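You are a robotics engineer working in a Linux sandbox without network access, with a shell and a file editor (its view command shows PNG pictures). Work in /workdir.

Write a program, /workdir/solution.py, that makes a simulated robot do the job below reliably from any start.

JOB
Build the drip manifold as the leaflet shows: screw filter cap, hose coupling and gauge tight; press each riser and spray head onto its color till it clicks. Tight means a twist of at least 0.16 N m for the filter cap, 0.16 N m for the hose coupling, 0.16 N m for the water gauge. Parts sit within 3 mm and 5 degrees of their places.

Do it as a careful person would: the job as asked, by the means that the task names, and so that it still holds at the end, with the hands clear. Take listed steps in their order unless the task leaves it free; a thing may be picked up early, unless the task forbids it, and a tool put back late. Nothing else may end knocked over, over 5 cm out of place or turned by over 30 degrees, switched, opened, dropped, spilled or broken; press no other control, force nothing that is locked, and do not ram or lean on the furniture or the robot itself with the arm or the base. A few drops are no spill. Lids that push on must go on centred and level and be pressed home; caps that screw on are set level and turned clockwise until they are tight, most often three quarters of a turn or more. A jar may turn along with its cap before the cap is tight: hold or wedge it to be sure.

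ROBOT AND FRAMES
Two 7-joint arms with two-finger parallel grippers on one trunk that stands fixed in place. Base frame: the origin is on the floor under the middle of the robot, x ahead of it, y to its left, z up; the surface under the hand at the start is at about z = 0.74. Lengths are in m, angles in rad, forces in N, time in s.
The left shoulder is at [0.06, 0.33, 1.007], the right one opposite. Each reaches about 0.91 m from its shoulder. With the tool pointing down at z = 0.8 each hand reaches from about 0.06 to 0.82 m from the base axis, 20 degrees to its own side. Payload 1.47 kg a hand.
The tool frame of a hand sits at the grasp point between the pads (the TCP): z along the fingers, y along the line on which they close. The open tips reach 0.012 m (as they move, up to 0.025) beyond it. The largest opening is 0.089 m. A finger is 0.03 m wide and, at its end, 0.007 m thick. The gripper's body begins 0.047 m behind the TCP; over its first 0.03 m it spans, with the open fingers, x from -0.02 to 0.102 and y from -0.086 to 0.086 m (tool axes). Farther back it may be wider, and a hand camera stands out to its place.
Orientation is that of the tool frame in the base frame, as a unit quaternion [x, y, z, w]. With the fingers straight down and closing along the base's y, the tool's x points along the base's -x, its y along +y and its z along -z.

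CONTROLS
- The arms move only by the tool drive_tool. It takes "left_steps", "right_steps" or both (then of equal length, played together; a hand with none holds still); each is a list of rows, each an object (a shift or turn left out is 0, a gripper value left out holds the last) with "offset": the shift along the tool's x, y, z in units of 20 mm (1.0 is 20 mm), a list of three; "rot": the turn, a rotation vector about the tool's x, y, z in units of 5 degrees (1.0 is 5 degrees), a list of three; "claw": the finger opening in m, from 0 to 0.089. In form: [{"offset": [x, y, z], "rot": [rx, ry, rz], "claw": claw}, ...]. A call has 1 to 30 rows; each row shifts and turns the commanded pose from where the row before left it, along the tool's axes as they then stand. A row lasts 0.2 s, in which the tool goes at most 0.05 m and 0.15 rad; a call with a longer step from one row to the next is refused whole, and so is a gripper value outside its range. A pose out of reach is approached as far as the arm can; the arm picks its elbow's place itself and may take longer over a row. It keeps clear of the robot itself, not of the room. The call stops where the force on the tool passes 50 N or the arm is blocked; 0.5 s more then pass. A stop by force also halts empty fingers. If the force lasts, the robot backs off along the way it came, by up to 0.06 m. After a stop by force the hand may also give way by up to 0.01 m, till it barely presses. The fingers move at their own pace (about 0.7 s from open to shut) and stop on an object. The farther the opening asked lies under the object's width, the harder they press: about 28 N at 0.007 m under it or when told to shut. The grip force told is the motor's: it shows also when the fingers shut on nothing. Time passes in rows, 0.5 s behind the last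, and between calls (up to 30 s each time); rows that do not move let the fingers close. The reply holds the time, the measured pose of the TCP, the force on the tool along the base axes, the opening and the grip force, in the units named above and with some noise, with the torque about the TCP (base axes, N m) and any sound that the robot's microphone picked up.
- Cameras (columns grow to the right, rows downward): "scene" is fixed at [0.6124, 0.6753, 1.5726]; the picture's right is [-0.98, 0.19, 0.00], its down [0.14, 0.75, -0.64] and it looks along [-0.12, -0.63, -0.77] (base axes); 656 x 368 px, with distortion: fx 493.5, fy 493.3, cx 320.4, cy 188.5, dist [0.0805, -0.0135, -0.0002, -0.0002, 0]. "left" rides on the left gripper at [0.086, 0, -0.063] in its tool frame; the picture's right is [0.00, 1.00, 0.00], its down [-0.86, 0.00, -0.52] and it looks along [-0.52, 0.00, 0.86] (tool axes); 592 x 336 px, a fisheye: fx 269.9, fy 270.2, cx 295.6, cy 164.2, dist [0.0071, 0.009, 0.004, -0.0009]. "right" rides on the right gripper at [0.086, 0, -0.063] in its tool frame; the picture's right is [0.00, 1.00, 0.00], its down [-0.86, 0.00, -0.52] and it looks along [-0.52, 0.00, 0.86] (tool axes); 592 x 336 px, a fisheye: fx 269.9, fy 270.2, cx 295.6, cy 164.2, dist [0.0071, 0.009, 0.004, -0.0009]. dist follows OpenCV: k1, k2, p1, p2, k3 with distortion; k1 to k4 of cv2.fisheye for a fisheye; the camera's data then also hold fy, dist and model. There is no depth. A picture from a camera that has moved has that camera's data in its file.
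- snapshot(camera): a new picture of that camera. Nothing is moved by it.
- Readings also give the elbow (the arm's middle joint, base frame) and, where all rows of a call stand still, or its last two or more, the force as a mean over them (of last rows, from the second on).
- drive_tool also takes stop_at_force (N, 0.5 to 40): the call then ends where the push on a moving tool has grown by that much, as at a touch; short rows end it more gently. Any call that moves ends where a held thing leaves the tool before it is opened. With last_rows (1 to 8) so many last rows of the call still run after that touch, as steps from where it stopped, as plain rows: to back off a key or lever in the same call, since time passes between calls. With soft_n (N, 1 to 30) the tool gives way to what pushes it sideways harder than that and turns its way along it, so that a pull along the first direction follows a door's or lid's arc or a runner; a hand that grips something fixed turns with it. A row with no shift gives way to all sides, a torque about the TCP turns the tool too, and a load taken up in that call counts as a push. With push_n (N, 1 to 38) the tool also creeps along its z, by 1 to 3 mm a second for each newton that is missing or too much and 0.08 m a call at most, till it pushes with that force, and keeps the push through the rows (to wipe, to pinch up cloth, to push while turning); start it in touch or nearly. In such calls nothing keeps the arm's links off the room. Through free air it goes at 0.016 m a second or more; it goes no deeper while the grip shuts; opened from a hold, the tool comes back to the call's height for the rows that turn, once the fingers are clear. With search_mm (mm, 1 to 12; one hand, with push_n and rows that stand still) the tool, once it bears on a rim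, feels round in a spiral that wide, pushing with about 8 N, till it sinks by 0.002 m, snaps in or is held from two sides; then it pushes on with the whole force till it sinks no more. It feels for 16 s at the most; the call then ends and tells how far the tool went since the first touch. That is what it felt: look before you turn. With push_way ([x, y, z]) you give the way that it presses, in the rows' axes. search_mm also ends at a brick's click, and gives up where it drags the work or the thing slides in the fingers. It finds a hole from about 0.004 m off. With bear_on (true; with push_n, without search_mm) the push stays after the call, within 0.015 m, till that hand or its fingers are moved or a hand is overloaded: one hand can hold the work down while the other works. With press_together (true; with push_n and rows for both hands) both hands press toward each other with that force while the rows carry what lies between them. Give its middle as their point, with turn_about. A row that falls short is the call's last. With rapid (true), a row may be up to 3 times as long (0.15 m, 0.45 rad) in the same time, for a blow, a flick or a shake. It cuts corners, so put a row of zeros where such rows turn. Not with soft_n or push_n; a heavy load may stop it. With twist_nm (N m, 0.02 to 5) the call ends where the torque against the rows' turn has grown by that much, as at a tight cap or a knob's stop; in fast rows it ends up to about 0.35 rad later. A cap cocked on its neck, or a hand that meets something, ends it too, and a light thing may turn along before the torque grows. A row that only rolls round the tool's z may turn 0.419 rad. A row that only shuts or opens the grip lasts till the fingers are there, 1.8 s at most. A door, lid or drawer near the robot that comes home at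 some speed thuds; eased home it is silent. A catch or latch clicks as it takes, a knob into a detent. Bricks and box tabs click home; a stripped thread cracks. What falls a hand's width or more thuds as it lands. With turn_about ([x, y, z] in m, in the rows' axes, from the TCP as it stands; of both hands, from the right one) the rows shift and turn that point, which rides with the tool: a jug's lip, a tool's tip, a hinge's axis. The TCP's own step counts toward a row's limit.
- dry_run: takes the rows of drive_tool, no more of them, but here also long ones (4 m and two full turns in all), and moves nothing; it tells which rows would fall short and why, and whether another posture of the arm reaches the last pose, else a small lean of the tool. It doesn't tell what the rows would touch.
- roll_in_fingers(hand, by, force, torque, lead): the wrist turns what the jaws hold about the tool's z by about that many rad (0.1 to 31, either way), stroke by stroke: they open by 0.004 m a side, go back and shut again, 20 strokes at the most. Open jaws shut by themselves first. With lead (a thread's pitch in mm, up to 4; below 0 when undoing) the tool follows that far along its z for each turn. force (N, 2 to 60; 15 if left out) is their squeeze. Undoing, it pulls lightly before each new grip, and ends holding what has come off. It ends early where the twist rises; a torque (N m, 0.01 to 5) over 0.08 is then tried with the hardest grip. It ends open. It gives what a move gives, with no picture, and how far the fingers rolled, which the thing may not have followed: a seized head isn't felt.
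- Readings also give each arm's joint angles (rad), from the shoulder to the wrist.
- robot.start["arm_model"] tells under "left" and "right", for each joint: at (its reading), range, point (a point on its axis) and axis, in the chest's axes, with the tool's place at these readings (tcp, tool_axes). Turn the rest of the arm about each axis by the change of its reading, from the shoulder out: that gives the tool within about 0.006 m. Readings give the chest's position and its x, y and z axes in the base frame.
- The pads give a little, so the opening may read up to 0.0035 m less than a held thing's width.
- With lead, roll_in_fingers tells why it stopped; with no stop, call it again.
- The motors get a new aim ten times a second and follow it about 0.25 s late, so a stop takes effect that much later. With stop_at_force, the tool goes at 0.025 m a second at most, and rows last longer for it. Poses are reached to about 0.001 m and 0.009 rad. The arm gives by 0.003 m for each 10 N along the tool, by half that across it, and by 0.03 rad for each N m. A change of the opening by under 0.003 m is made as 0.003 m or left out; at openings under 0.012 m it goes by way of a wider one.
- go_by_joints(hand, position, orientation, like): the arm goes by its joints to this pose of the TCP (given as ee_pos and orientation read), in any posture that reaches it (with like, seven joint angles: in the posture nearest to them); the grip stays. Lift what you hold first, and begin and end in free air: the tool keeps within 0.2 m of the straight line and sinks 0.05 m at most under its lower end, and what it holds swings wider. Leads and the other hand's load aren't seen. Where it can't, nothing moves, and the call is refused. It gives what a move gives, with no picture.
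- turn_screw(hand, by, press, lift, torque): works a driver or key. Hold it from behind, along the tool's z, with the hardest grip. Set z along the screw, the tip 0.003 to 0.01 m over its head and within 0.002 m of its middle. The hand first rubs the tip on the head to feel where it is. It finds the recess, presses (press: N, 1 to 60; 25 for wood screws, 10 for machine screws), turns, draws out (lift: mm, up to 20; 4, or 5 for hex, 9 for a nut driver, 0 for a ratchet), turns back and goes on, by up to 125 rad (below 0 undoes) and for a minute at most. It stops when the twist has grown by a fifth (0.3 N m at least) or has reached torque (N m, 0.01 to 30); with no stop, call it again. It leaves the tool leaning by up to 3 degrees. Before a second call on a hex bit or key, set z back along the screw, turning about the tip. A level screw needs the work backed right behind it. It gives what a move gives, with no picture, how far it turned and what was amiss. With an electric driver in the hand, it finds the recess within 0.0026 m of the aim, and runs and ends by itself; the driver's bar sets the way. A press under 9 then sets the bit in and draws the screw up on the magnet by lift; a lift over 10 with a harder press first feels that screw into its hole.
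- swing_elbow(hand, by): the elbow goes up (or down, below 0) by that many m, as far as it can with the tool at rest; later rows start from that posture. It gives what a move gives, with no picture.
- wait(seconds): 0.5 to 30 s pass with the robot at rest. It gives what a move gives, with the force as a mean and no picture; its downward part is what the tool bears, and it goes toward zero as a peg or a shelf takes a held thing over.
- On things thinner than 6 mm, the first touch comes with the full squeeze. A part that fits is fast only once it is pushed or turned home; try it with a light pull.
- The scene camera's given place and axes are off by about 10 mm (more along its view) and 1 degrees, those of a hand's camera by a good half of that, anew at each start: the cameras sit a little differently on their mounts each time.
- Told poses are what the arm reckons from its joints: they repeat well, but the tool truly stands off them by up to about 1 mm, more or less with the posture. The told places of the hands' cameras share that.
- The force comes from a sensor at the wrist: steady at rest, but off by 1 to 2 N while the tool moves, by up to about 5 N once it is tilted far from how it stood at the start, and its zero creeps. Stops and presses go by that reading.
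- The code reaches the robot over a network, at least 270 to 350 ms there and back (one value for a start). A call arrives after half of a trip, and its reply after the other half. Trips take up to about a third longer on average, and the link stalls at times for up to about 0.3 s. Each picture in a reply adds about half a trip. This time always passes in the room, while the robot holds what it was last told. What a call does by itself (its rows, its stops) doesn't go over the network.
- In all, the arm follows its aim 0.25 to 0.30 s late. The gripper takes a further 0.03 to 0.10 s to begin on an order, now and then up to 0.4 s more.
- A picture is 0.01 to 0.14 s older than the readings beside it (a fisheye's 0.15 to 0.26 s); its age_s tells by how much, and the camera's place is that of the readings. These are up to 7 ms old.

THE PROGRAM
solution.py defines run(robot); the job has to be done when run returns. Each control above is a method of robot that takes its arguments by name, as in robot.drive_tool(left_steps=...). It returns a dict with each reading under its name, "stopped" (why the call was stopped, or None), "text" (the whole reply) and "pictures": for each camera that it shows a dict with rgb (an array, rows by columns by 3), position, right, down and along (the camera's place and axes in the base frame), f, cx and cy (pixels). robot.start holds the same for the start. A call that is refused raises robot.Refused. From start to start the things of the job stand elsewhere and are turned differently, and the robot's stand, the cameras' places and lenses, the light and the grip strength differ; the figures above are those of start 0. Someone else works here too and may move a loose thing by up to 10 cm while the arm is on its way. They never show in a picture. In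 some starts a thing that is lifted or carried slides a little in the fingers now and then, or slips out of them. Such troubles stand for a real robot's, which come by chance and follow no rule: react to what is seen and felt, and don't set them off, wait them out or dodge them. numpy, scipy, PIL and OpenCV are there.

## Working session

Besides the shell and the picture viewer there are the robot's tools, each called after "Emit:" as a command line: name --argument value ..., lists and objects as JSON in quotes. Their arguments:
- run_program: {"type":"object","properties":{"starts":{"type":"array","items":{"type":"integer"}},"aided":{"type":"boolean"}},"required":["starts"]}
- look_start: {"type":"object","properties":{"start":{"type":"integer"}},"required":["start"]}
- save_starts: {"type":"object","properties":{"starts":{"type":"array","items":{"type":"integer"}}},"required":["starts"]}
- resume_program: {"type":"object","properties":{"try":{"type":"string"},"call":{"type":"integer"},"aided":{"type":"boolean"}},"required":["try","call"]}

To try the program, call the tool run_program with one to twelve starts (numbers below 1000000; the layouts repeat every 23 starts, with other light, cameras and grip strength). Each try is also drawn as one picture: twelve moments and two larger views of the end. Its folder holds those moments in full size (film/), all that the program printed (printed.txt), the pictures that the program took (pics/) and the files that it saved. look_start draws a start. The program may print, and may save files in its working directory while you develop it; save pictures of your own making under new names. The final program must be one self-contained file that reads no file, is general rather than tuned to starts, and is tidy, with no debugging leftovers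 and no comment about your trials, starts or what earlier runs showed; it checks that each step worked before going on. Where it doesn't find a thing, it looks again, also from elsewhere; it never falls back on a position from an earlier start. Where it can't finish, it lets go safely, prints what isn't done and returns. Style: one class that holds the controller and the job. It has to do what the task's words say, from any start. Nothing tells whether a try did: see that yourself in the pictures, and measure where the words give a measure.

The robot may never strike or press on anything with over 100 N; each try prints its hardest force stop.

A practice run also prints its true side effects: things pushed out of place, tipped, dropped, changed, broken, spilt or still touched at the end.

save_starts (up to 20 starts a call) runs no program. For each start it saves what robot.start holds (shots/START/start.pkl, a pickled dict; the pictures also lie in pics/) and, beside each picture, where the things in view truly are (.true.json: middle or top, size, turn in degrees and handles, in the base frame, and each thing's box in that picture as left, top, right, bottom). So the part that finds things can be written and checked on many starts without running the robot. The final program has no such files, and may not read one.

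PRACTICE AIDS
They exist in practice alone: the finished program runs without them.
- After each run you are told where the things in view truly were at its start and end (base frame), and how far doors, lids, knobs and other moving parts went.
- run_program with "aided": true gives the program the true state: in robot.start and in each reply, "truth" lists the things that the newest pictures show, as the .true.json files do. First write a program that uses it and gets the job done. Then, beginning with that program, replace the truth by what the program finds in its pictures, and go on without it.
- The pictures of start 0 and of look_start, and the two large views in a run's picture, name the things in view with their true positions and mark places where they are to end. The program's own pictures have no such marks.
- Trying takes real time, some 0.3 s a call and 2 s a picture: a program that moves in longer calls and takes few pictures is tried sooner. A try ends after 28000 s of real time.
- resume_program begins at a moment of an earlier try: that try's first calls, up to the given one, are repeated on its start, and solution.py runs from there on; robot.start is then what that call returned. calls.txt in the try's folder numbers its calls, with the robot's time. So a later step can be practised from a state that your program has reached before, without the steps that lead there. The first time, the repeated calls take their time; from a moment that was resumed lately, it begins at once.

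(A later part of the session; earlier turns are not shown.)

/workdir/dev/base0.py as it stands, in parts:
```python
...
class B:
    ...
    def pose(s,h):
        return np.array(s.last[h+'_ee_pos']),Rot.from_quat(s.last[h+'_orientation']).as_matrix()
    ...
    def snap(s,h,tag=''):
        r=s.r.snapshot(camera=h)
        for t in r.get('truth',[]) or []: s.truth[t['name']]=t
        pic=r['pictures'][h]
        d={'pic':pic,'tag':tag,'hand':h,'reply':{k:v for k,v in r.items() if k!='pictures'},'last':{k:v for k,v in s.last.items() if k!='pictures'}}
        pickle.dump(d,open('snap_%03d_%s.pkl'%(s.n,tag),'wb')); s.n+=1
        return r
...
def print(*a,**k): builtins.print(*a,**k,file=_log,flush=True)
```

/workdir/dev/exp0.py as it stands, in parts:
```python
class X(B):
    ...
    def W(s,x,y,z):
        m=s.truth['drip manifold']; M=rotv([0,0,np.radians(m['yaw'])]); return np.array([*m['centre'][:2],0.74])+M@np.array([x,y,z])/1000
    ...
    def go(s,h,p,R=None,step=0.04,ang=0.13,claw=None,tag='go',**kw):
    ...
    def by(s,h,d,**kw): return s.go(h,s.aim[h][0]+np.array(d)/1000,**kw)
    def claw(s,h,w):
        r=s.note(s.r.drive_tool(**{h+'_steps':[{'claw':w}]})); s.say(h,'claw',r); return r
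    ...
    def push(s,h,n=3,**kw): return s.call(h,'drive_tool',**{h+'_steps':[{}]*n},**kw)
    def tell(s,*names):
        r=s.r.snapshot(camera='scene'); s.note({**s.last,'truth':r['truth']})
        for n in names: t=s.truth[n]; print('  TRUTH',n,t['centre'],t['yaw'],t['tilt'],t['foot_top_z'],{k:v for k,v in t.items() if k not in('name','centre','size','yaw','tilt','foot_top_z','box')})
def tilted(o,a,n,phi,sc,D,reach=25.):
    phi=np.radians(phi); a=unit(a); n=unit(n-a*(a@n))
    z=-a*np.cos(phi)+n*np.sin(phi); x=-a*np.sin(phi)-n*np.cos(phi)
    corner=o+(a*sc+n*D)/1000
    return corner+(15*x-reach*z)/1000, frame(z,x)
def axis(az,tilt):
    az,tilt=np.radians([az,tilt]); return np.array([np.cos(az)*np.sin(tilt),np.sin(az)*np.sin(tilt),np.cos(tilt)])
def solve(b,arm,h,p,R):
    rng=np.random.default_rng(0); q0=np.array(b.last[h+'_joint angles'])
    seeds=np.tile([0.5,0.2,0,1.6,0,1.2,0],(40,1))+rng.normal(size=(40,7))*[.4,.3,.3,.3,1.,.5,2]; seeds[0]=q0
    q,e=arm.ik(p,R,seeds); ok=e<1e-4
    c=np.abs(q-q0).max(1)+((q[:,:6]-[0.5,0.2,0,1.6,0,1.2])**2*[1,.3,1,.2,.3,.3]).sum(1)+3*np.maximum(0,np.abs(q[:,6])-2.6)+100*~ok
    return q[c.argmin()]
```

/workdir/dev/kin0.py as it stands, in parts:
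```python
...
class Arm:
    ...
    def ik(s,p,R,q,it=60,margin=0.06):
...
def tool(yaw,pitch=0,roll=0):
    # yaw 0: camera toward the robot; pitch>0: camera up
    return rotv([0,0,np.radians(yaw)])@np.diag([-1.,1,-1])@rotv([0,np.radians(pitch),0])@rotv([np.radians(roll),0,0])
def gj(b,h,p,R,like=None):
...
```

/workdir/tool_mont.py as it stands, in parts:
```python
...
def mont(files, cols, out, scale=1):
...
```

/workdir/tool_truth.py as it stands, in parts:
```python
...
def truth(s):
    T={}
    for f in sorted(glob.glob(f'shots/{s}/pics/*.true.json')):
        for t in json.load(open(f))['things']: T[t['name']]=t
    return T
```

```bash
cd /workdir; cat dev/cam0.py dev/util.py tool_mont.py tool_truth.py py; sed -n '/^def run/,$p' solution.py
```

```text
from scipy.optimize import least_squares
class Pic:
    def __init__(s,d,mount=None):
        s.rgb=d['rgb']; s.f=np.array([d['f'],d['fy']]); s.c=np.array([d['cx'],d['cy']]); s.k=np.array(d['dist'])
        s.p0=np.array(d['position']); s.C0=Rot.from_matrix(np.column_stack([d['right'],d['down'],d['along']])).as_matrix()
        s.set(np.zeros(6) if mount is None else mount)
    def set(s,m):
        s.p=s.p0+s.C0@m[:3]; s.C=s.C0@rotv(m[3:6]); return s
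    def bend(s,t):
        q=t*t; return t*(1+q*(s.k[0]+q*(s.k[1]+q*(s.k[2]+q*s.k[3]))))
    def project(s,P):
        v=(np.asarray(P)-s.p)@s.C; r=np.hypot(v[...,0],v[...,1])+1e-12
        t=np.minimum(np.arctan2(r,v[...,2]),1.6)
        return v[...,:2]*(s.bend(t)/r)[...,None]*s.f+s.c
    def local(s,uv):
        m=(np.asarray(uv,float)-s.c)/s.f; d=np.linalg.norm(m,axis=-1)+1e-12; t=d.copy()
        for _ in range(6): t=t*d/s.bend(t)
        return np.concatenate([m*(np.sin(t)/d)[...,None],np.cos(t)[...,None]],-1)
    def ray(s,uv): return s.local(uv)@s.C.T
    def onplane(s,uv,z):
        r=s.ray(uv); return s.p+r*((z-s.p[2])/r[...,2])[...,None]
    def warp(s,P,interp=cv2.INTER_CUBIC):
        uv=s.project(P).astype(np.float32); return cv2.remap(s.rgb,uv[...,0],uv[...,1],interp)
def tracks(pics):
    sift=cv2.SIFT_create(contrastThreshold=0.012,enable_precise_upscale=True); F=[]
    for p in pics:
        g=cv2.cvtColor(p.rgb,cv2.COLOR_RGB2GRAY)
        mask=cv2.erode((cv2.blur(g,(7,7))>45).astype(np.uint8),np.ones((7,7)))
        kp,de=sift.detectAndCompute(g,mask); uv=np.array([k.pt for k in kp]); F.append((uv,de,p.ray(uv),np.array([k.size for k in kp])))
    parent={}
    def root(a):
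        while parent.setdefault(a,a)!=a: a=parent[a]
        return a
    for i in range(len(pics)):
        for j in range(i):
            b=pics[i].p-pics[j].p
            n=np.cross(F[i][2],b); n/=np.linalg.norm(n,axis=1,keepdims=True)
            ok=(np.abs(n@F[j][2].T)<0.15)&(F[i][2]@F[j][2].T>0.6)
            D=(F[i][1]**2).sum(1)[:,None]+(F[j][1]**2).sum(1)-2*F[i][1]@F[j][1].T
            D=np.where(ok,D,1e7); a=D.argmin(1); two=np.partition(D,1,axis=1)[:,:2]
            good=(two[:,0]<0.5*two[:,1])&(two[:,0]<230**2)&(D.argmin(0)[a]==np.arange(len(a)))
            for k in np.flatnonzero(good): parent[root((i,*F[i][0][k].round(2)))]=root((j,*F[j][0][a[k]].round(2)))
    G={}
    for a in parent: G.setdefault(root(a),[]).append(a)
    T=[g for g in G.values() if len(g)>=3 and len({a[0] for a in g})==len(g)]
    uv=np.zeros((len(T),len(pics),2)); seen=np.zeros((len(T),len(pics)),bool)
    for n,g in enumerate(T):
        for i,u,v in g: uv[n,i]=u,v; seen[n,i]=True
    return uv,seen
def calibrate(pics,uv,seen,free=0,verbose=False,lens=False):
    n=len(pics); f0=pics[0].f.copy()
    def res(x,seen,full=False):
        loc=pics[0].local(pics[0].c+(uv-pics[0].c)/(1+(x[6] if lens else 0)))
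        e=x[7:].reshape(-1,6) if free else np.zeros((n,6))
        O=np.array([p.p0+p.C0@(x[:3]+e[i,:3]) for i,p in enumerate(pics)]); C=np.array([p.C0@rotv(x[3:6]+e[i,3:]) for i,p in enumerate(pics)])
        r=np.einsum('vij,nvj->nvi',C,loc); w=seen*1.0
        for _ in range(2):
            Pj=(np.eye(3)-r[...,None]*r[...,None,:])*w[...,None,None]
            X=np.linalg.solve(Pj.sum(1)+1e-9*np.eye(3),np.einsum('nvij,vj->ni',Pj,O)[...,None])[...,0]
            d=X[:,None]-O; L=np.linalg.norm(d,axis=2); w=seen/L**2
        err=(d/L[...,None]-r)*270
        if full: return np.linalg.norm(err,axis=2)*seen,X
        pr=[x[:3]/0.01,x[3:6]/0.02,x[6:7]/0.01]
        if free: pr+=[e[:,:3].ravel()/0.0003*.3,e[:,3:].ravel()/0.001*.3]
        return np.concatenate([err[seen].ravel(),*pr])
    x=np.zeros(7+(6*n if free else 0)); use=seen.copy()
    for lim in (25,3,1.2,1.0):
        e,X=res(x,seen,True); use=seen&(e.max(1)<lim)[:,None]
        x=least_squares(res,x,args=(use,),loss='soft_l1',f_scale=0.5,x_scale=1e-3,max_nfev=12).x
    e,X=res(x,seen,True); k=use.any(1)
    if verbose: print(k.sum(),'of',len(uv),'rms',np.sqrt((e[use]**2).mean()).round(3),'t',(x[:3]*1000).round(2),'w',np.degrees(x[3:6]).round(3),'f',x[6].round(4))
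    if verbose and free: print((x[7:].reshape(-1,6)*[1000,1000,1000,57.3,57.3,57.3]).round(2))
    return x[:6],X[k]
exec(open("dev/base0.py").read().split("import builtins")[0]); exec(open('dev/kin0.py').read()); exec(open('dev/cam0.py').read())
from tool_mont import *
from tool_truth import *
def plane(P,o,a,b,ra,rb,k=6,grid=10,gamma=0.7):
    """warp onto plane o+a*u+b*v (mm ranges), v up"""
    u=np.arange(ra[0],ra[1],1/k); v=np.arange(rb[1],rb[0],-1/k)
    X=o+(u[None,:,None]*np.array(a)+v[:,None,None]*np.array(b))/1000
    im=np.ascontiguousarray((255*(P.warp(X)[...,::-1]/255.)**gamma).astype(np.uint8))
    for g in range(int(np.ceil(ra[0]/grid))*grid,int(ra[1]),grid):
        x=int(round((g-ra[0])*k)); im[::4,x]=(255,255,255); cv2.putText(im,str(g),(x+1,12),0,0.38,(0,255,255),1)
    for g in range(int(np.ceil(rb[0]/grid))*grid,int(rb[1]),grid):
        y=min(len(v)-1,int(round((rb[1]-g)*k))); im[y,::4]=(255,255,255); cv2.putText(im,str(g),(0,y-1),0,0.38,(0,255,255),1)
    return im
import cv2, numpy as np, sys
def mont(files, cols, out, scale=1):
    ims=[cv2.imread(f) if isinstance(f,str) else f for f in files]
    h=max(i.shape[0] for i in ims); w=max(i.shape[1] for i in ims)
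    rows=(len(ims)+cols-1)//cols
    M=np.zeros((rows*h,cols*w,3),np.uint8)
    for k,i in enumerate(ims):
        M[k//cols*h:k//cols*h+i.shape[0],k%cols*w:k%cols*w+i.shape[1]]=i
    if scale!=1: M=cv2.resize(M,None,fx=scale,fy=scale,interpolation=cv2.INTER_CUBIC)
    cv2.imwrite(out,M)
import glob, pickle
def snaps(run,pat='*'):
    return [pickle.load(open(f,'rb')) for f in sorted(glob.glob(glob.glob('runs/%03d_*'%run)[0]+'/snap_*_%s.pkl'%pat))]
def bgr(d): return np.ascontiguousarray(d['pic']['rgb'][...,::-1])
import json, glob, numpy as np
def truth(s):
    T={}
    for f in sorted(glob.glob(f'shots/{s}/pics/*.true.json')):
        for t in json.load(open(f))['things']: T[t['name']]=t
    return T
#!/bin/bash
cd /workdir; PYTHONPATH=$PYTHONPATH:/workdir exec python3 "$@"
def run(robot):
    b=X(robot); W=b.W; h='right'; Z=np.array([0,0,1e-3]); UP=np.array([0,0,1.]); A=Arm(robot.start,h)
    def C(n): return np.array([*b.truth[n]['centre'][:2],0.74])
    def jump(p,R,like=None):
        t=b.last['time']; q0=np.array(b.last[h+'_joint angles']); q=solve(b,A,h,p,R) if like is None else like
        if gj(b,h,p,R,q): b.aim[h]=(np.array(p),R); print('   dq',np.round(np.abs(q-q0).max(),2),'dt',round(b.last['time']-t,1))
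    def way(): return (b.aim[h][1].T@-UP).tolist()
    b.by('left',[-100,200,50])
    print(robot.dry_run(right_steps=[{'offset':[0,0,1]},{'offset':[-40,0,0]}])['text'])
    for name,x,dx,dy,g,kw in (('yellow riser',77,2,1.5,50,{}),('green riser',114,-1,-3,60,{'soft_n':1}),('blue riser',151,1,0,70,{})):
        c=C(name); R=tool(-30,0)
        jump(c+Z*230,R); b.claw(h,0.03); b.go(h,c+Z*(25+g),step=0.03); b.claw(h,0.0); b.by(h,[0,0,130],step=0.03)
        jump(W(x,0,230),R); b.go(h,W(x+dx,dy,62+18+g+4)); b.tell(name)
        b.push(h,3,push_n=32,search_mm=5,**kw); b.tell(name,'drip manifold'); b.claw(h,0.03); b.by(h,[0,0,90]); b.tell(name)
    for col,az,dx,dy,L,kw in (('green',5,1.5,1.5,96,{}),('yellow',15,-2,0,81,{'soft_n':1})):
        name=col+' spray head'
        a=axis(az,90); o=np.array(b.truth[name]['centre'])-a*0.0105; o[2]=0.7485
        p,R=tilted(o,a,-UP,45,8,6.5)
        jump(p+Z*200,R); b.claw(h,0.034); b.go(h,p+Z*30); b.snap(h,'h'); b.go(h,p,step=0.005,stop_at_force=4); b.claw(h,0); b.go(h,p+Z*200,step=0.03); b.tell(name)
        t=b.truth[col+' riser']; top=np.array([*t['centre'][:2],0.74+0.05+L/1000])
        p,R=tilted(top+Z*4+[dx/1000,dy/1000,0],UP,np.array([1.,0,0]),45,8,6.5)
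        jump(p+Z*70,R); b.go(h,p); b.snap(h,'h'); b.tell(name,col+' riser')
        b.push(h,3,push_n=32,search_mm=5,push_way=way(),**kw); b.tell(name,'drip manifold'); b.snap(h,'h'); b.claw(h,0.03); b.by(h,[-40,0,60]); b.tell(name); b.snap(h,'h')
        c=C(name); jump(c+Z*240,tool(-30,0)); b.claw(h,0); b.go(h,c+Z*(50+L+20+25+4))
        b.push(h,10,push_n=35,soft_n=1); b.tell(name); 
        p,R=b.pose(h); q,e=A.ik(p+Z*40,R,b.last[h+'_joint angles']); jump(p+Z*40,R,q[0]); b.by(h,[0,0,20]); b.tell(name,'drip manifold')
```

View /workdir/start0/pics/000_scene.png

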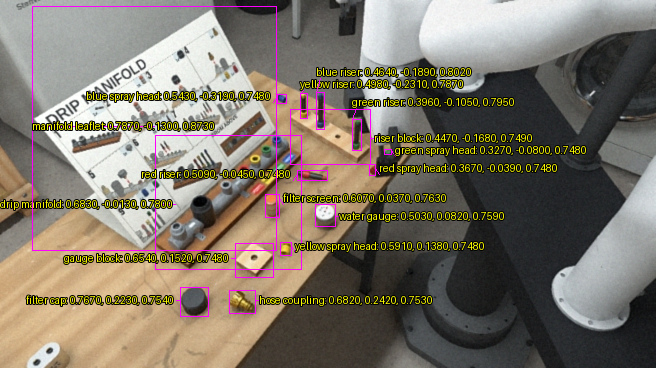

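```bash
cd /workdir; cat > /tmp/a.py <<'E'
exec(open('dev/util.py').read())
import pickle
ims=[]
for s in (13,5,11):
    st=pickle.load(open(f'shots/{s}/start.pkl','rb'))
    for c in ('left','right'):
        ims.append(np.ascontiguousarray(st['pictures'][c]['rgb'][...,::-1]))
mont(ims,2,'v/a.png',1.2)
for k,t in truth(13).items(): print(k,{a:b for a,b in t.items() if a not in('name','box')})
print(st['arm_model'])
E
./py /tmp/a.py
```

```text
drip manifold {'centre': [0.605, 0.001, 0.78], 'size': [0.36, 0.09, 0.08], 'yaw': -90.0, 'tilt': 0, 'foot_top_z': [0.74, 0.82]}
filter screen {'centre': [0.764, 0.319, 0.763], 'size': [0.026, 0.026, 0.046], 'yaw': -133.0, 'tilt': 0, 'foot_top_z': [0.74, 0.786]}
filter cap {'centre': [0.46, 0.218, 0.754], 'size': [0.044, 0.044, 0.028], 'yaw': 80.0, 'tilt': 0, 'foot_top_z': [0.74, 0.768]}
hose coupling {'centre': [0.612, 0.294, 0.753], 'size': [0.03, 0.03, 0.04], 'yaw': 72.0, 'tilt': 104, 'foot_top_z': [0.734, 0.773]}
water gauge {'centre': [0.637, 0.386, 0.759], 'size': [0.042, 0.042, 0.038], 'yaw': 133.0, 'tilt': 0, 'foot_top_z': [0.74, 0.778]}
red riser {'centre': [0.517, -0.145, 0.748], 'size': [0.018, 0.018, 0.066], 'yaw': 145.0, 'tilt': 95, 'foot_top_z': [0.735, 0.761]}
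red spray head {'centre': [0.439, 0.036, 0.748], 'size': [0.017, 0.017, 0.021], 'yaw': -99.0, 'tilt': 90, 'foot_top_z': [0.74, 0.757]}
yellow riser {'centre': [0.623, -0.26, 0.787], 'size': [0.018, 0.018, 0.081], 'yaw': -85.0, 'tilt': 0, 'foot_top_z': [0.747, 0.828]}
yellow spray head {'centre': [0.47, -0.189, 0.748], 'size': [0.017, 0.017, 0.021], 'yaw': 15.0, 'tilt': 90, 'foot_top_z': [0.74, 0.757]}
green riser {'centre': [0.462, -0.275, 0.795], 'size': [0.018, 0.018, 0.096], 'yaw': -85.0, 'tilt': 0, 'foot_top_z': [0.747, 0.843]}
green spray head {'centre': [0.482, 0.01, 0.748], 'size': [0.017, 0.017, 0.021], 'yaw': 5.0, 'tilt': 90, 'foot_top_z': [0.74, 0.757]}
blue riser {'centre': [0.569, -0.265, 0.802], 'size': [0.018, 0.018, 0.111], 'yaw': -85.0, 'tilt': 0, 'foot_top_z': [0.747, 0.858]}
blue spray head {'centre': [0.806, -0.278, 0.748], 'size': [0.017, 0.017, 0.021], 'yaw': -143.0, 'tilt': 90, 'foot_top_z': [0.74, 0.757]}
gauge block {'centre': [0.505, 0.12, 0.748], 'size': [0.05, 0.05, 0.017], 'yaw': -90.0, 'tilt': 0, 'foot_top_z': [0.74, 0.757]}
riser block {'centre': [0.542, -0.268, 0.749], 'size': [0.048, 0.21, 0.019], 'yaw': -85.0, 'tilt': 0, 'foot_top_z': [0.74, 0.759]}
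manifold leaflet {'centre': [0.794, -0.027, 0.873], 'size': [0.42, 0.193, 0.265], 'yaw': -90.0, 'tilt': 0, 'foot_top_z': [0.74, 1.005]}
{'left': {'at': [1.27671, -0.39741, -0.72501, 2.0258, -0.26232, 1.42524, -2.51135], 'range': [[-3.05433, 3.05433], [-2.02458, 2.05949], [-3.05433, 3.05433], [-0.05236, 3.15905], [-3.05433, 3.05433], [-1.65806, 3.10669], [-3.05433, 3.05433]], 'point': [[0.06, 0.33, 0.0], [0.06, 0.33, 0.0], [0.0271, 0.4385, 0.2702], [0.071, 0.4139, 0.2854], [0.3653, 0.2239, 0.3097], [0.3653, 0.2239, 0.3097], [0.4267, 0.1791, 0.2127]], 'axis': [[0.0, 0.0, -1.0], [0.9571, 0.2898, 0.0], [0.1122, -0.3704, -0.9221], [0.5391, 0.8022, -0.2566], [-0.7991, 0.5834, 0.1451], [0.5897, 0.8076, 0.0], [0.0, 0.0, 1.0]], 'slides': [False, False, False, False, False, False, False], 'tcp': [0.4267, 0.1791, 0.0629], 'tool_axes': [[-1.0, 0.0004, 0.0], [0.0004, 1.0, 0.0], [0.0, 0.0, -1.0]]}, 'right': {'at': [1.14249, -0.42726, -0.64106, 2.10312, -0.25342, 1.39295, -2.54993], 'range': [[-3.05433, 3.05433], [-2.02458, 2.05949], [-3.05433, 3.05433], [-0.05236, 3.15905], [-3.05433, 3.05433], [-1.65806, 3.10669], [-3.05433, 3.05433]], 'point': [[0.06, -0.33, 0.0], [0.06, -0.33, 0.0], [0.0096, -0.4405, 0.2667], [0.054, -0.4187, 0.2841], [0.3557, -0.2395, 0.2977], [0.3557, -0.2395, 0.2977], [0.4189, -0.197, 0.2008]], 'axis': [[0.0, 0.0, 1.0], [-0.9097, 0.4154, 0.0], [-0.1721, -0.377, 0.9101], [-0.503, 0.828, 0.2479], [0.8171, 0.549, -0.1757], [-0.5575, 0.8302, 0.0011], [0.0004, 0.0016, -1.0]], 'slides': [False, False, False, False, False, False, False], 'tcp': [0.4189, -0.1967, 0.051], 'tool_axes': [[-1.0, 0.0003, -0.0004], [0.0003, 1.0, 0.0016], [0.0004, 0.0016, -1.0]]}}
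```

View /workdir/v/a.png

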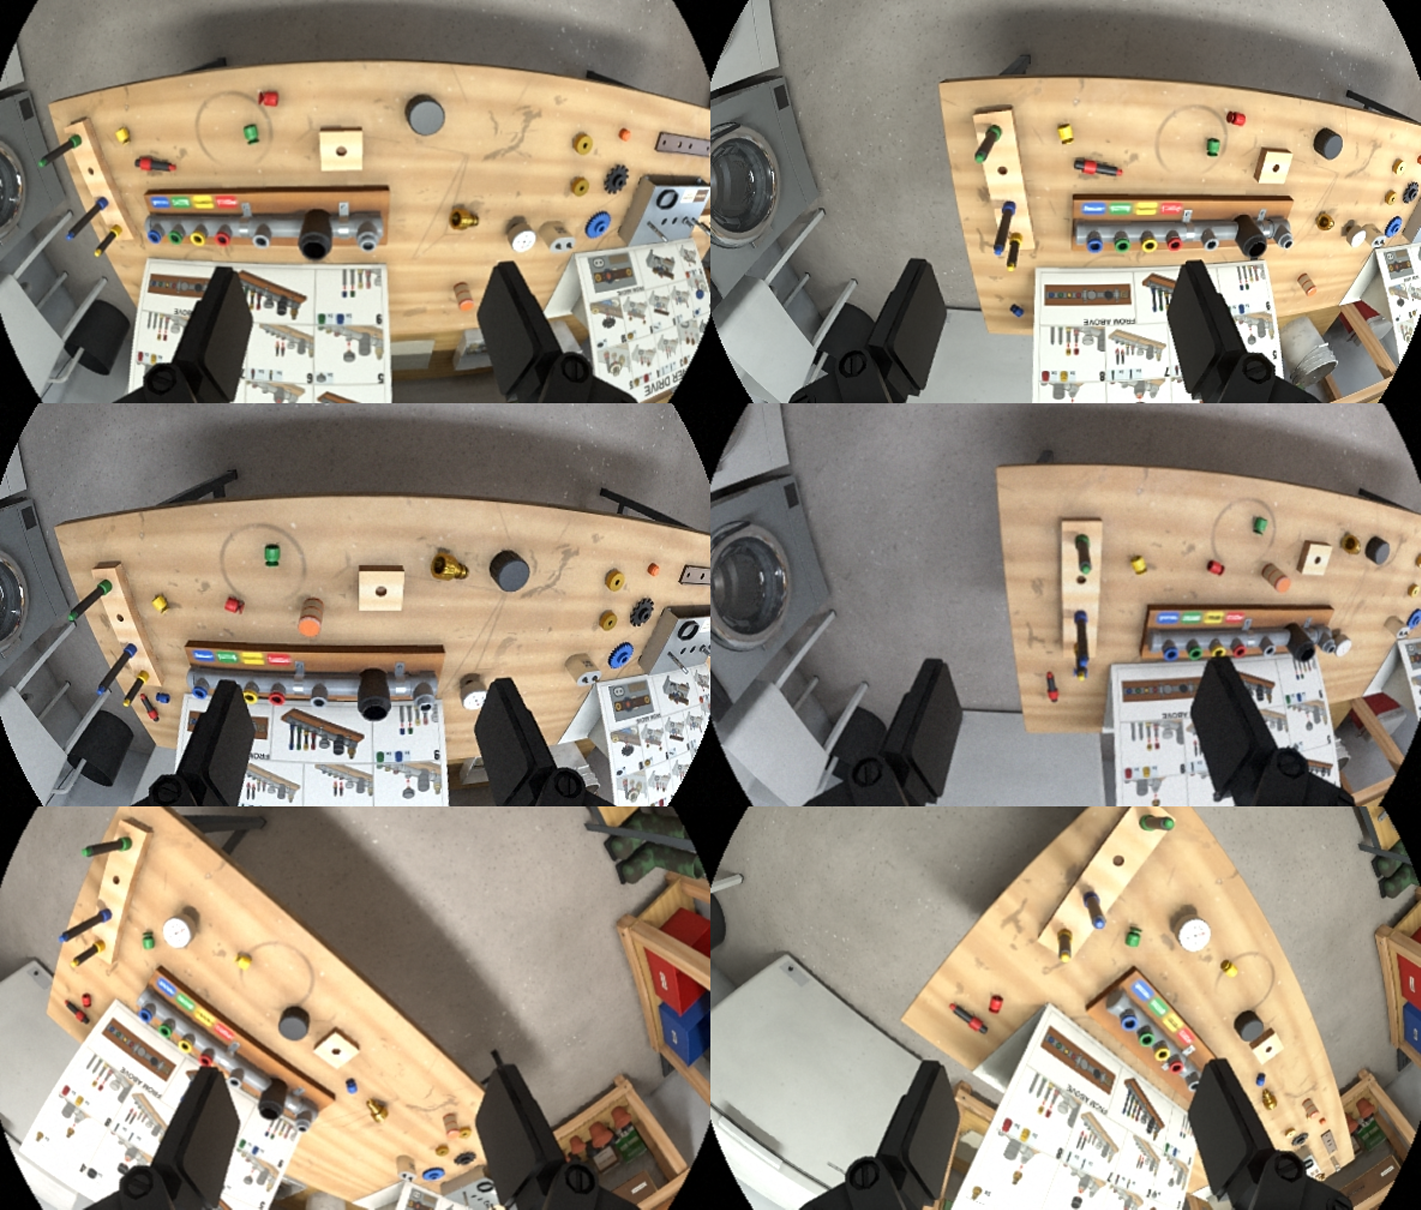

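```bash
cd /workdir; cat dev/base0.py dev/kin0.py dev/exp0.py > solution.py; cat >> solution.py <<'E'
def run(robot):
    import time
    b=X(robot); W=b.W; h='right'; Z=np.array([0,0,1e-3]); UP=np.array([0,0,1.]); A=Arm(robot.start,h)
    print('wall',time.time())
    k=int(round(robot.start['right_ee_pos'][0]*1e4))%3; print('variant',k)
    def C(n): return np.array([*b.truth[n]['centre'][:2],0.74])
    def jump(p,R,like=None):
        t=b.last['time']; q0=np.array(b.last[h+'_joint angles']); q=solve(b,A,h,p,R) if like is None else like
        if gj(b,h,p,R,q): b.aim[h]=(np.array(p),R); print('   dq',np.round(np.abs(q-q0).max(),2),'dt',round(b.last['time']-t,1))
        else: b.go(h,p,R)
    def way(): return (b.aim[h][1].T@-UP).tolist()
    def resync(d):
        p,R=b.pose(h); q,e=A.ik(p+d,R,b.last[h+'_joint angles']); jump(p+d,R,q[0])
    b.by('left',[-100,200,50])
    off=[(1.5,0),(0,2),(-1,-1)][k]
    for name,x,dx,dy,g in (('green riser',113.5,*off,60),):
        c=C(name); R=tool(-30,0)
        jump(c+Z*230,R); b.claw(h,0.03); b.go(h,c+Z*(25+g),step=0.03); b.claw(h,0.0); b.by(h,[0,0,130],step=0.03)
        jump(W(x,0,230),R); b.go(h,W(x+dx,dy,62+18+g+3)); b.tell(name,'drip manifold')
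        for f in (5,10,32):
            b.push(h,6,push_n=f,soft_n=1); b.tell(name,'drip manifold')
        b.claw(h,0.03); resync(Z*60); b.tell(name)
    for col,az,dx,dy,L in (('green',5,off[0]/2,off[1]/2,96),):
        name=col+' spray head'
        a=axis(az,90); o=np.array(b.truth[name]['centre'])-a*0.0105; o[2]=0.7485
        p,R=tilted(o,a,-UP,45,8,6.5)
        jump(p+Z*200,R); b.claw(h,0.034); b.go(h,p+Z*30); b.snap(h,'h'); b.go(h,p,step=0.005,stop_at_force=4); b.claw(h,0); b.go(h,p+Z*200,step=0.03); b.tell(name)
        t=b.truth[col+' riser']; top=np.array([*t['centre'][:2],0.74+0.05+L/1000])
        p,R=tilted(top+Z*4+[dx/1000,dy/1000,0],UP,np.array([1.,0,0]),45,8,6.5)
        jump(p+Z*70,R); b.go(h,p); b.snap(h,'h'); b.tell(name,col+' riser')
        for f in (5,10,20,32):
            b.push(h,6,push_n=f,soft_n=1,push_way=way()); b.tell(name,'drip manifold')
        b.snap(h,'h'); b.claw(h,0.03); resync(np.array([-.04,0,.06])); b.tell(name); b.snap(h,'h')
        c=C(name); jump(c+Z*240,tool(-30,0)); b.claw(h,0); b.go(h,c+Z*(50+L+20+25+4))
        b.push(h,10,push_n=10,soft_n=1); b.tell(name); 
        b.push(h,10,push_n=35,soft_n=1); b.tell(name); 
        resync(Z*40); b.by(h,[0,0,20]); b.tell(name,'drip manifold')
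    print('wall',time.time())
E
```

```text
(no output)
```

Emit:
run_program --starts '[13,36,59]' --aided true

```text
start 13: the program ran to its end; ended at 81 s after 54 calls; force stops 0; side effects: none; picture: runs/012_start13/film.png
truly, at the start (base frame, m): drip manifold middle [0.605, 0.001, 0.78], turned -90.0 degrees; filter screen middle [0.764, 0.319, 0.763], turned -133.0 degrees; filter cap middle [0.46, 0.218, 0.754], turned 80.0 degrees; hose coupling middle [0.612, 0.294, 0.753], turned 72.0 degrees; water gauge middle [0.637, 0.386, 0.759], turned 133.0 degrees; red riser middle [0.517, -0.145, 0.748], turned 145.0 degrees; red spray head middle [0.439, 0.036, 0.748], turned -99.0 degrees; yellow riser middle [0.623, -0.26, 0.787], turned -85.0 degrees; yellow spray head middle [0.47, -0.189, 0.748], turned 15.0 degrees; green riser middle [0.462, -0.275, 0.795], turned -85.0 degrees; green spray head middle [0.482, 0.01, 0.748], turned 5.0 degrees; blue riser middle [0.569, -0.265, 0.802], turned -85.0 degrees; blue spray head middle [0.806, -0.278, 0.748], turned -143.0 degrees; gauge block middle [0.505, 0.12, 0.748], turned -90.0 degrees; riser block middle [0.542, -0.268, 0.749], turned -85.0 degrees; manifold leaflet middle [0.794, -0.027, 0.873], turned -90.0 degrees
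truly, at the end (base frame, m): drip manifold middle [0.605, 0.001, 0.78], turned -90.0 degrees; filter screen middle [0.764, 0.319, 0.763], turned -133.0 degrees; filter cap middle [0.46, 0.218, 0.754], turned 80.0 degrees; hose coupling middle [0.612, 0.294, 0.753], turned 72.0 degrees; water gauge middle [0.637, 0.386, 0.759], turned 133.0 degrees; red riser middle [0.517, -0.145, 0.748], turned 145.0 degrees; red spray head middle [0.439, 0.036, 0.748], turned -99.0 degrees; yellow riser middle [0.623, -0.26, 0.787], turned -85.0 degrees; yellow spray head middle [0.47, -0.189, 0.748], turned 15.0 degrees; green riser middle [0.605, -0.113, 0.838], turned -83.0 degrees; green spray head middle [0.482, 0.01, 0.748], turned 5.0 degrees; blue riser middle [0.569, -0.265, 0.802], turned -85.0 degrees; gauge block middle [0.505, 0.12, 0.748], turned -90.0 degrees; manifold leaflet middle [0.794, -0.027, 0.873], turned -90.0 degrees; riser block middle [0.542, -0.268, 0.749], turned -85.0 degrees; thumb nut middle [0.49, 0.463, 0.747], turned -90.0 degrees

start 36: the program ran to its end; ended at 78 s after 54 calls; force stops 0; side effects: none; picture: runs/012_start36/film.png
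truly, at the start (base frame, m): drip manifold middle [0.605, 0.001, 0.78], turned -90.0 degrees; filter screen middle [0.764, 0.319, 0.763], turned -133.0 degrees; filter cap middle [0.46, 0.218, 0.754], turned 80.0 degrees; hose coupling middle [0.612, 0.294, 0.753], turned 72.0 degrees; water gauge middle [0.637, 0.386, 0.759], turned 133.0 degrees; red riser middle [0.517, -0.145, 0.748], turned 145.0 degrees; red spray head middle [0.439, 0.036, 0.748], turned -99.0 degrees; yellow riser middle [0.623, -0.26, 0.787], turned -85.0 degrees; yellow spray head middle [0.47, -0.189, 0.748], turned 15.0 degrees; green riser middle [0.462, -0.275, 0.795], turned -85.0 degrees; green spray head middle [0.482, 0.01, 0.748], turned 5.0 degrees; blue riser middle [0.569, -0.265, 0.802], turned -85.0 degrees; blue spray head middle [0.806, -0.278, 0.748], turned -143.0 degrees; riser block middle [0.542, -0.268, 0.749], turned -85.0 degrees; gauge block middle [0.505, 0.12, 0.748], turned -90.0 degrees; manifold leaflet middle [0.794, -0.027, 0.873], turned -90.0 degrees
truly, at the end (base frame, m): drip manifold middle [0.605, 0.001, 0.78], turned -90.0 degrees; filter screen middle [0.764, 0.319, 0.763], turned -133.0 degrees; filter cap middle [0.46, 0.218, 0.754], turned 80.0 degrees; hose coupling middle [0.612, 0.294, 0.753], turned 72.0 degrees; water gauge middle [0.637, 0.386, 0.759], turned 133.0 degrees; red riser middle [0.517, -0.145, 0.748], turned 145.0 degrees; red spray head middle [0.439, 0.036, 0.748], turned -99.0 degrees; yellow riser middle [0.623, -0.26, 0.787], turned -85.0 degrees; yellow spray head middle [0.47, -0.189, 0.748], turned 15.0 degrees; green riser middle [0.605, -0.113, 0.838], turned -82.0 degrees; green spray head middle [0.482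, 0.01, 0.748], turned 5.0 degrees; blue riser middle [0.569, -0.265, 0.802], turned -85.0 degrees; gauge block middle [0.505, 0.12, 0.748], turned -90.0 degrees; manifold leaflet middle [0.794, -0.027, 0.873], turned -90.0 degrees; riser block middle [0.542, -0.268, 0.749], turned -85.0 degrees; thumb nut middle [0.49, 0.463, 0.747], turned -90.0 degrees

start 59: the program ran to its end; ended at 76 s after 54 calls; force stops 0; side effects: none; picture: runs/012_start59/film.png
truly, at the start (base frame, m): drip manifold middle [0.605, 0.001, 0.78], turned -90.0 degrees; filter screen middle [0.764, 0.319, 0.763], turned -133.0 degrees; filter cap middle [0.46, 0.218, 0.754], turned 80.0 degrees; hose coupling middle [0.612, 0.294, 0.753], turned 72.0 degrees; water gauge middle [0.637, 0.386, 0.759], turned 133.0 degrees; red riser middle [0.517, -0.145, 0.748], turned 145.0 degrees; red spray head middle [0.439, 0.036, 0.748], turned -99.0 degrees; yellow riser middle [0.623, -0.26, 0.787], turned -85.0 degrees; yellow spray head middle [0.47, -0.189, 0.748], turned 15.0 degrees; green riser middle [0.462, -0.275, 0.795], turned -85.0 degrees; green spray head middle [0.482, 0.01, 0.748], turned 5.0 degrees; blue riser middle [0.569, -0.265, 0.802], turned -85.0 degrees; blue spray head middle [0.806, -0.278, 0.748], turned -143.0 degrees; gauge block middle [0.505, 0.12, 0.748], turned -90.0 degrees; riser block middle [0.542, -0.268, 0.749], turned -85.0 degrees; thumb nut middle [0.49, 0.463, 0.747], turned -90.0 degrees
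truly, at the end (base frame, m): drip manifold middle [0.605, 0.001, 0.78], turned -90.0 degrees; filter screen middle [0.764, 0.319, 0.763], turned -133.0 degrees; filter cap middle [0.46, 0.218, 0.754], turned 80.0 degrees; hose coupling middle [0.612, 0.294, 0.753], turned 72.0 degrees; water gauge middle [0.637, 0.386, 0.759], turned 133.0 degrees; red riser middle [0.517, -0.145, 0.748], turned 145.0 degrees; red spray head middle [0.439, 0.036, 0.748], turned -99.0 degrees; yellow riser middle [0.623, -0.26, 0.787], turned -85.0 degrees; yellow spray head middle [0.47, -0.189, 0.748], turned 15.0 degrees; green riser middle [0.605, -0.113, 0.838], turned -82.0 degrees; green spray head middle [0.418, -0.051, 0.748], turned -174.0 degrees; blue riser middle [0.569, -0.265, 0.802], turned -85.0 degrees; gauge block middle [0.505, 0.12, 0.748], turned -90.0 degrees; riser block middle [0.542, -0.268, 0.749], turned -85.0 degrees; thumb nut middle [0.49, 0.463, 0.747], turned -90.0 degrees; manifold leaflet middle [0.794, -0.027, 0.873], turned -90.0 degrees
```

```bash
cd /workdir; for d in runs/01[2-4]*; do echo $d; grep -v "^gj\|^   dq\|^go \|^claw" $d/log.txt | cut -c1-230; done
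```

```text
runs/012_start13
wall 1798421531.3892744
variant 2
  TRUTH green riser [0.604, -0.111, 0.854] -84.0 0 [0.806, 0.902] {}
  TRUTH drip manifold [0.605, 0.001, 0.78] -90.0 0 [0.74, 0.82] {}
drive_tool right t 19.0 [ 605.3 -111.7  137.5] e [ 1.3 -0.2 -5.5] [-0.2 -0.2 -0. ] F [-1.1, -1.5, 5.5] T [-0.1, -0.01, 0.0] w 0.0129 28.0 j7 -2.255 
  TRUTH green riser [0.605, -0.112, 0.848] -84.0 0 [0.8, 0.896] {}
  TRUTH drip manifold [0.605, 0.001, 0.78] -90.0 0 [0.74, 0.82] {}
drive_tool right t 21.6 [ 604.4 -112.3  128.7] e [-0.9 -0.6 -8.8] [ 0.1  0.2 -0. ] F [-1.5, -0.8, 5.8] T [-0.1, 0.04, 0.0] w 0.0129 27.6 j7 -2.257 
  TRUTH green riser [0.604, -0.112, 0.839] -84.0 1 [0.791, 0.887] {}
  TRUTH drip manifold [0.605, 0.001, 0.78] -90.0 0 [0.74, 0.82] {}
drive_tool right t 24.3 [ 604.9 -113.2  127.4] e [ 0.5 -0.9 -1.3] [ 0.5 -0.7 -0.1] F [-2.6, -2.6, 30.2] T [-0.21, 0.15, -0.03] w 0.0129 27.9 j7 -2.258 ['heard: snap']
  TRUTH green riser [0.605, -0.113, 0.838] -83.0 0 [0.79, 0.886] {}
  TRUTH drip manifold [0.605, 0.001, 0.78] -90.0 0 [0.74, 0.82] {}
  TRUTH green riser [0.604, -0.113, 0.838] -83.0 0 [0.79, 0.886] {}
REFUSED it found no way there; nothing moved
  TRUTH green spray head [0.482, 0.01, 0.748] 5.0 90 [0.74, 0.757] {}
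  TRUTH green spray head [0.482, 0.01, 0.748] 5.0 90 [0.74, 0.757] {}
  TRUTH green riser [0.604, -0.113, 0.838] -83.0 0 [0.79, 0.886] {}
drive_tool right t 50.6 [ 581.8 -113.7  159.2] e [ 0.1 -0.2 -5.9] [ 0.1 -0.4  0.1] F [-2.2, -1.0, 5.5] T [-0.03, -0.08, -0.04] w 0.0 21.6 j7 -1.267 
  TRUTH green spray head [0.482, 0.01, 0.748] 5.0 90 [0.74, 0.757] {}
  TRUTH drip manifold [0.605, 0.001, 0.78] -90.0 0 [0.74, 0.82] {}
drive_tool right t 53.3 [ 579.8 -113.2  157.1] e [-2.   0.5 -2.1] [ 0.1 -0.8  0. ] F [-3.1, 0.0, 8.5] T [-0.01, -0.22, -0.02] w 0.0 22.2 j7 -1.208 
  TRUTH green spray head [0.482, 0.01, 0.748] 5.0 90 [0.74, 0.757] {}
  TRUTH drip manifold [0.605, 0.001, 0.78] -90.0 0 [0.74, 0.82] {}
drive_tool right t 56.2 [ 576.4 -113.1  152.4] e [-3.4  0.1 -4.7] [ 0.2 -2.5  0.1] F [-5.0, -0.5, 15.6] T [-0.02, -0.43, -0.04] w 0.0 22.0 j7 -1.037 
  TRUTH green spray head [0.482, 0.01, 0.748] 5.0 90 [0.74, 0.757] {}
  TRUTH drip manifold [0.605, 0.001, 0.78] -90.0 0 [0.74, 0.82] {}
drive_tool right t 58.9 [ 568.7 -116.1  119.2] e [ -7.7  -3.  -33.2] [-0.2 -1.2 -0.4] F [0.0, -0.3, -0.5] T [0.02, -0.04, 0.03] w 0.0 22.9 j7 -0.803 
  TRUTH green spray head [0.482, 0.01, 0.748] 5.0 90 [0.74, 0.757] {}
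  TRUTH drip manifold [0.605, 0.001, 0.78] -90.0 0 [0.74, 0.82] {}
  TRUTH green spray head [0.482, 0.01, 0.748] 5.0 90 [0.74, 0.757] {}
drive_tool right t 73.0 [482.1   9.8 152. ] e [  0.1  -0.2 -43. ] [ 0.1 -0.   0.1] F [-0.4, 0.1, -0.2] T [-0.01, -0.06, 0.0] w 0.0 22.8 j7 -1.897 
  TRUTH green spray head [0.482, 0.01, 0.748] 5.0 90 [0.74, 0.757] {}
drive_tool right t 76.5 [481.8   9.7  91.5] e [ -0.3  -0.1 -60.5] [0. 0. 0.] F [-0.2, -0.1, -0.1] T [0.01, -0.04, 0.0] w 0.0 23.1 j7 -1.878 
  TRUTH green spray head [0.482, 0.01, 0.748] 5.0 90 [0.74, 0.757] {}
  TRUTH green spray head [0.482, 0.01, 0.748] 5.0 90 [0.74, 0.757] {}
  TRUTH drip manifold [0.605, 0.001, 0.78] -90.0 0 [0.74, 0.82] {}
wall 1798421632.0971093
runs/012_start36
wall 1798421531.5820901
variant 0
  TRUTH green riser [0.605, -0.114, 0.853] -85.0 0 [0.805, 0.901] {}
  TRUTH drip manifold [0.605, 0.001, 0.78] -90.0 0 [0.74, 0.82] {}
drive_tool right t 18.8 [ 606.  -113.4  137.7] e [ 1.   0.6 -5.3] [ 0.   0.  -0.1] F [-1.5, -0.2, 5.9] T [-0.01, 0.12, 0.0] w 0.0127 27.7 j7 -2.26 
  TRUTH green riser [0.606, -0.114, 0.848] -85.0 0 [0.8, 0.896] {}
  TRUTH drip manifold [0.605, 0.001, 0.78] -90.0 0 [0.74, 0.82] {}
drive_tool right t 21.5 [ 604.5 -113.5  129.4] e [-1.5 -0.1 -8.3] [ 0.2 -0.1  0. ] F [-1.7, 0.3, 7.5] T [-0.02, 0.11, 0.0] w 0.0127 27.7 j7 -2.262 
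  TRUTH green riser [0.605, -0.114, 0.839] -84.0 1 [0.791, 0.887] {}
  TRUTH drip manifold [0.605, 0.001, 0.78] -90.0 0 [0.74, 0.82] {}
drive_tool right t 24.2 [ 604.6 -113.2  127.2] e [ 0.1  0.3 -2.2] [-0.3 -0.7 -0.1] F [-1.9, -0.2, 28.0] T [-0.11, 0.03, -0.03] w 0.0127 28.1 j7 -2.25 ['heard: snap']
  TRUTH green riser [0.605, -0.113, 0.838] -82.0 0 [0.79, 0.886] {}
  TRUTH drip manifold [0.605, 0.001, 0.78] -90.0 0 [0.74, 0.82] {}
  TRUTH green riser [0.605, -0.113, 0.838] -82.0 0 [0.79, 0.886] {}
REFUSED it found no way there; nothing moved
  TRUTH green spray head [0.482, 0.01, 0.748] 5.0 90 [0.74, 0.757] {}
  TRUTH green spray head [0.482, 0.01, 0.748] 5.0 90 [0.74, 0.757] {}
  TRUTH green riser [0.605, -0.113, 0.838] -82.0 0 [0.79, 0.886] {}
drive_tool right t 49.0 [ 583.5 -113.1  161.4] e [-0.5 -0.1 -3.7] [ 0.3 -0.5 -0. ] F [-1.2, -1.0, 5.5] T [0.02, -0.15, 0.02] w 0.0 22.1 j7 -1.271 
  TRUTH green spray head [0.482, 0.01, 0.748] 5.0 90 [0.74, 0.757] {}
  TRUTH drip manifold [0.605, 0.001, 0.78] -90.0 0 [0.74, 0.82] {}
drive_tool right t 51.7 [ 582.  -113.   159.8] e [-1.5  0.1 -1.6] [-0.2 -0.7  0.1] F [-1.9, -1.3, 8.3] T [0.04, -0.24, 0.04] w 0.0 21.8 j7 -1.215 
  TRUTH green spray head [0.482, 0.01, 0.748] 5.0 90 [0.74, 0.757] {}
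  TRUTH drip manifold [0.605, 0.001, 0.78] -90.0 0 [0.74, 0.82] {}
drive_tool right t 54.3 [ 579.3 -113.1  156. ] e [-2.7 -0.1 -3.8] [ 0.  -2.  -0.1] F [-3.8, -1.1, 15.6] T [0.03, -0.45, 0.02] w 0.0 22.0 j7 -1.079 
  TRUTH green spray head [0.482, 0.01, 0.748] 5.0 90 [0.74, 0.757] {}
  TRUTH drip manifold [0.605, 0.001, 0.78] -90.0 0 [0.74, 0.82] {}
drive_tool right t 57.0 [ 570.1 -117.   122.7] e [ -9.2  -3.9 -33.3] [-0.2 -1.4 -0.2] F [0.1, -0.6, -1.4] T [0.05, -0.15, 0.06] w 0.0 23.0 j7 -0.833 
  TRUTH green spray head [0.482, 0.01, 0.748] 5.0 90 [0.74, 0.757] {}
  TRUTH drip manifold [0.605, 0.001, 0.78] -90.0 0 [0.74, 0.82] {}
  TRUTH green spray head [0.482, 0.01, 0.748] 5.0 90 [0.74, 0.757] {}
drive_tool right t 71.0 [481.9  10.1 153.4] e [ -0.1   0.1 -41.6] [-0.2 -0.2  0.2] F [0.1, -0.3, 0.2] T [0.05, 0.0, 0.0] w 0.0 22.5 j7 -1.901 
  TRUTH green spray head [0.482, 0.01, 0.748] 5.0 90 [0.74, 0.757] {}
drive_tool right t 74.4 [481.9  10.1  93.4] e [  0.   0. -60.] [0. 0. 0.] F [-0.1, -0.3, 0.1] T [0.05, -0.02, 0.0] w 0.0 22.6 j7 -1.883 
  TRUTH green spray head [0.482, 0.01, 0.748] 5.0 90 [0.74, 0.757] {}
  TRUTH green spray head [0.482, 0.01, 0.748] 5.0 90 [0.74, 0.757] {}
  TRUTH drip manifold [0.605, 0.001, 0.78] -90.0 0 [0.74, 0.82] {}
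wall 1798421629.6562872
runs/012_start59
wall 1798421531.50819
variant 2
  TRUTH green riser [0.603, -0.111, 0.852] -85.0 0 [0.804, 0.9] {}
  TRUTH drip manifold [0.605, 0.001, 0.78] -90.0 0 [0.74, 0.82] {}
drive_tool right t 16.9 [ 604.9 -112.5  137.3] e [ 0.9 -1.  -5.7] [ 0.1 -0.3 -0.3] F [-0.1, -1.0, 4.4] T [-0.08, -0.03, 0.0] w 0.0128 28.0 j7 -2.253 
  TRUTH green riser [0.605, -0.112, 0.848] -85.0 0 [0.799, 0.896] {}
  TRUTH drip manifold [0.605, 0.001, 0.78] -90.0 0 [0.74, 0.82] {}
drive_tool right t 19.5 [ 603.2 -112.9  129.2] e [-1.7 -0.4 -8.1] [-0.3  0.3  0.5] F [1.9, -0.7, 0.5] T [-0.05, -0.07, 0.0] w 0.0128 27.6 j7 -2.258 
  TRUTH green riser [0.603, -0.113, 0.839] -83.0 1 [0.791, 0.888] {}
  TRUTH drip manifold [0.605, 0.001, 0.78] -90.0 0 [0.74, 0.82] {}
drive_tool right t 22.1 [ 604.6 -113.3  127.5] e [ 1.4 -0.4 -1.7] [ 0.3  0.3 -0.1] F [-2.3, -2.2, 29.0] T [-0.12, 0.02, -0.03] w 0.0128 27.7 j7 -2.265 ['heard: snap']
  TRUTH green riser [0.604, -0.113, 0.838] -82.0 0 [0.79, 0.886] {}
  TRUTH drip manifold [0.605, 0.001, 0.78] -90.0 0 [0.74, 0.82] {}
  TRUTH green riser [0.604, -0.113, 0.838] -82.0 0 [0.79, 0.886] {}
REFUSED it found no way there; nothing moved
  TRUTH green spray head [0.418, -0.051, 0.748] -174.0 90 [0.738, 0.759] {}
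  TRUTH green spray head [0.418, -0.051, 0.748] -174.0 90 [0.738, 0.759] {}
  TRUTH green riser [0.604, -0.113, 0.838] -82.0 0 [0.79, 0.886] {}
drive_tool right t 47.7 [ 580.6 -113.2  159.4] e [-1.1  0.3 -5.7] [ 0.1 -0.3 -0.1] F [-0.6, -0.3, 3.6] T [0.0, -0.01, 0.01] w 0.0 22.0 j7 -1.267 
  TRUTH green spray head [0.418, -0.051, 0.748] -174.0 90 [0.738, 0.759] {}
  TRUTH drip manifold [0.604, 0.001, 0.78] -90.0 0 [0.74, 0.82] {}
drive_tool right t 50.4 [ 579.8 -113.4  158. ] e [-0.8 -0.2 -1.4] [ 0.  -0.7 -0.1] F [-2.6, -0.4, 9.3] T [-0.01, -0.09, 0.01] w 0.0 22.0 j7 -1.213 
  TRUTH green spray head [0.418, -0.051, 0.748] -174.0 90 [0.738, 0.759] {}
  TRUTH drip manifold [0.604, 0.001, 0.78] -90.0 0 [0.74, 0.82] {}
drive_tool right t 53.0 [ 577.4 -113.6  154.5] e [-2.4 -0.2 -3.5] [ 0.1 -2.3 -0.1] F [-3.7, -0.6, 17.0] T [0.02, -0.27, 0.03] w 0.0 22.3 j7 -1.061 
  TRUTH green spray head [0.418, -0.051, 0.748] -174.0 90 [0.738, 0.759] {}
  TRUTH drip manifold [0.604, 0.001, 0.78] -90.0 0 [0.74, 0.82] {}
drive_tool right t 55.6 [ 568.5 -116.8  123.8] e [ -8.9  -3.2 -30.7] [-0.1 -1.5 -0.1] F [0.3, -0.1, 0.4] T [0.0, 0.08, 0.02] w 0.0 22.9 j7 -0.822 
  TRUTH green spray head [0.418, -0.051, 0.748] -174.0 90 [0.738, 0.759] {}
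  TRUTH drip manifold [0.605, 0.001, 0.78] -90.0 0 [0.74, 0.82] {}
  TRUTH green spray head [0.418, -0.051, 0.748] -174.0 90 [0.738, 0.759] {}
drive_tool right t 69.4 [417.9 -50.8 154.8] e [ -0.1   0.2 -40.2] [0.1 0.3 0.1] F [-0.2, 0.4, 0.3] T [-0.07, -0.04, 0.01] w 0.0 22.6 j7 -1.958 
  TRUTH green spray head [0.418, -0.051, 0.748] -174.0 90 [0.738, 0.759] {}
drive_tool right t 72.8 [417.2 -50.8  94.5] e [ -0.7   0.  -60.3] [0. 0. 0.] F [0.1, 0.2, 0.2] T [-0.05, 0.01, 0.01] w 0.0 22.9 j7 -1.948 
  TRUTH green spray head [0.418, -0.051, 0.748] -174.0 90 [0.738, 0.759] {}
  TRUTH green spray head [0.418, -0.051, 0.748] -174.0 90 [0.738, 0.759] {}
  TRUTH drip manifold [0.605, 0.001, 0.78] -90.0 0 [0.74, 0.82] {}
wall 1798421626.9432983
```

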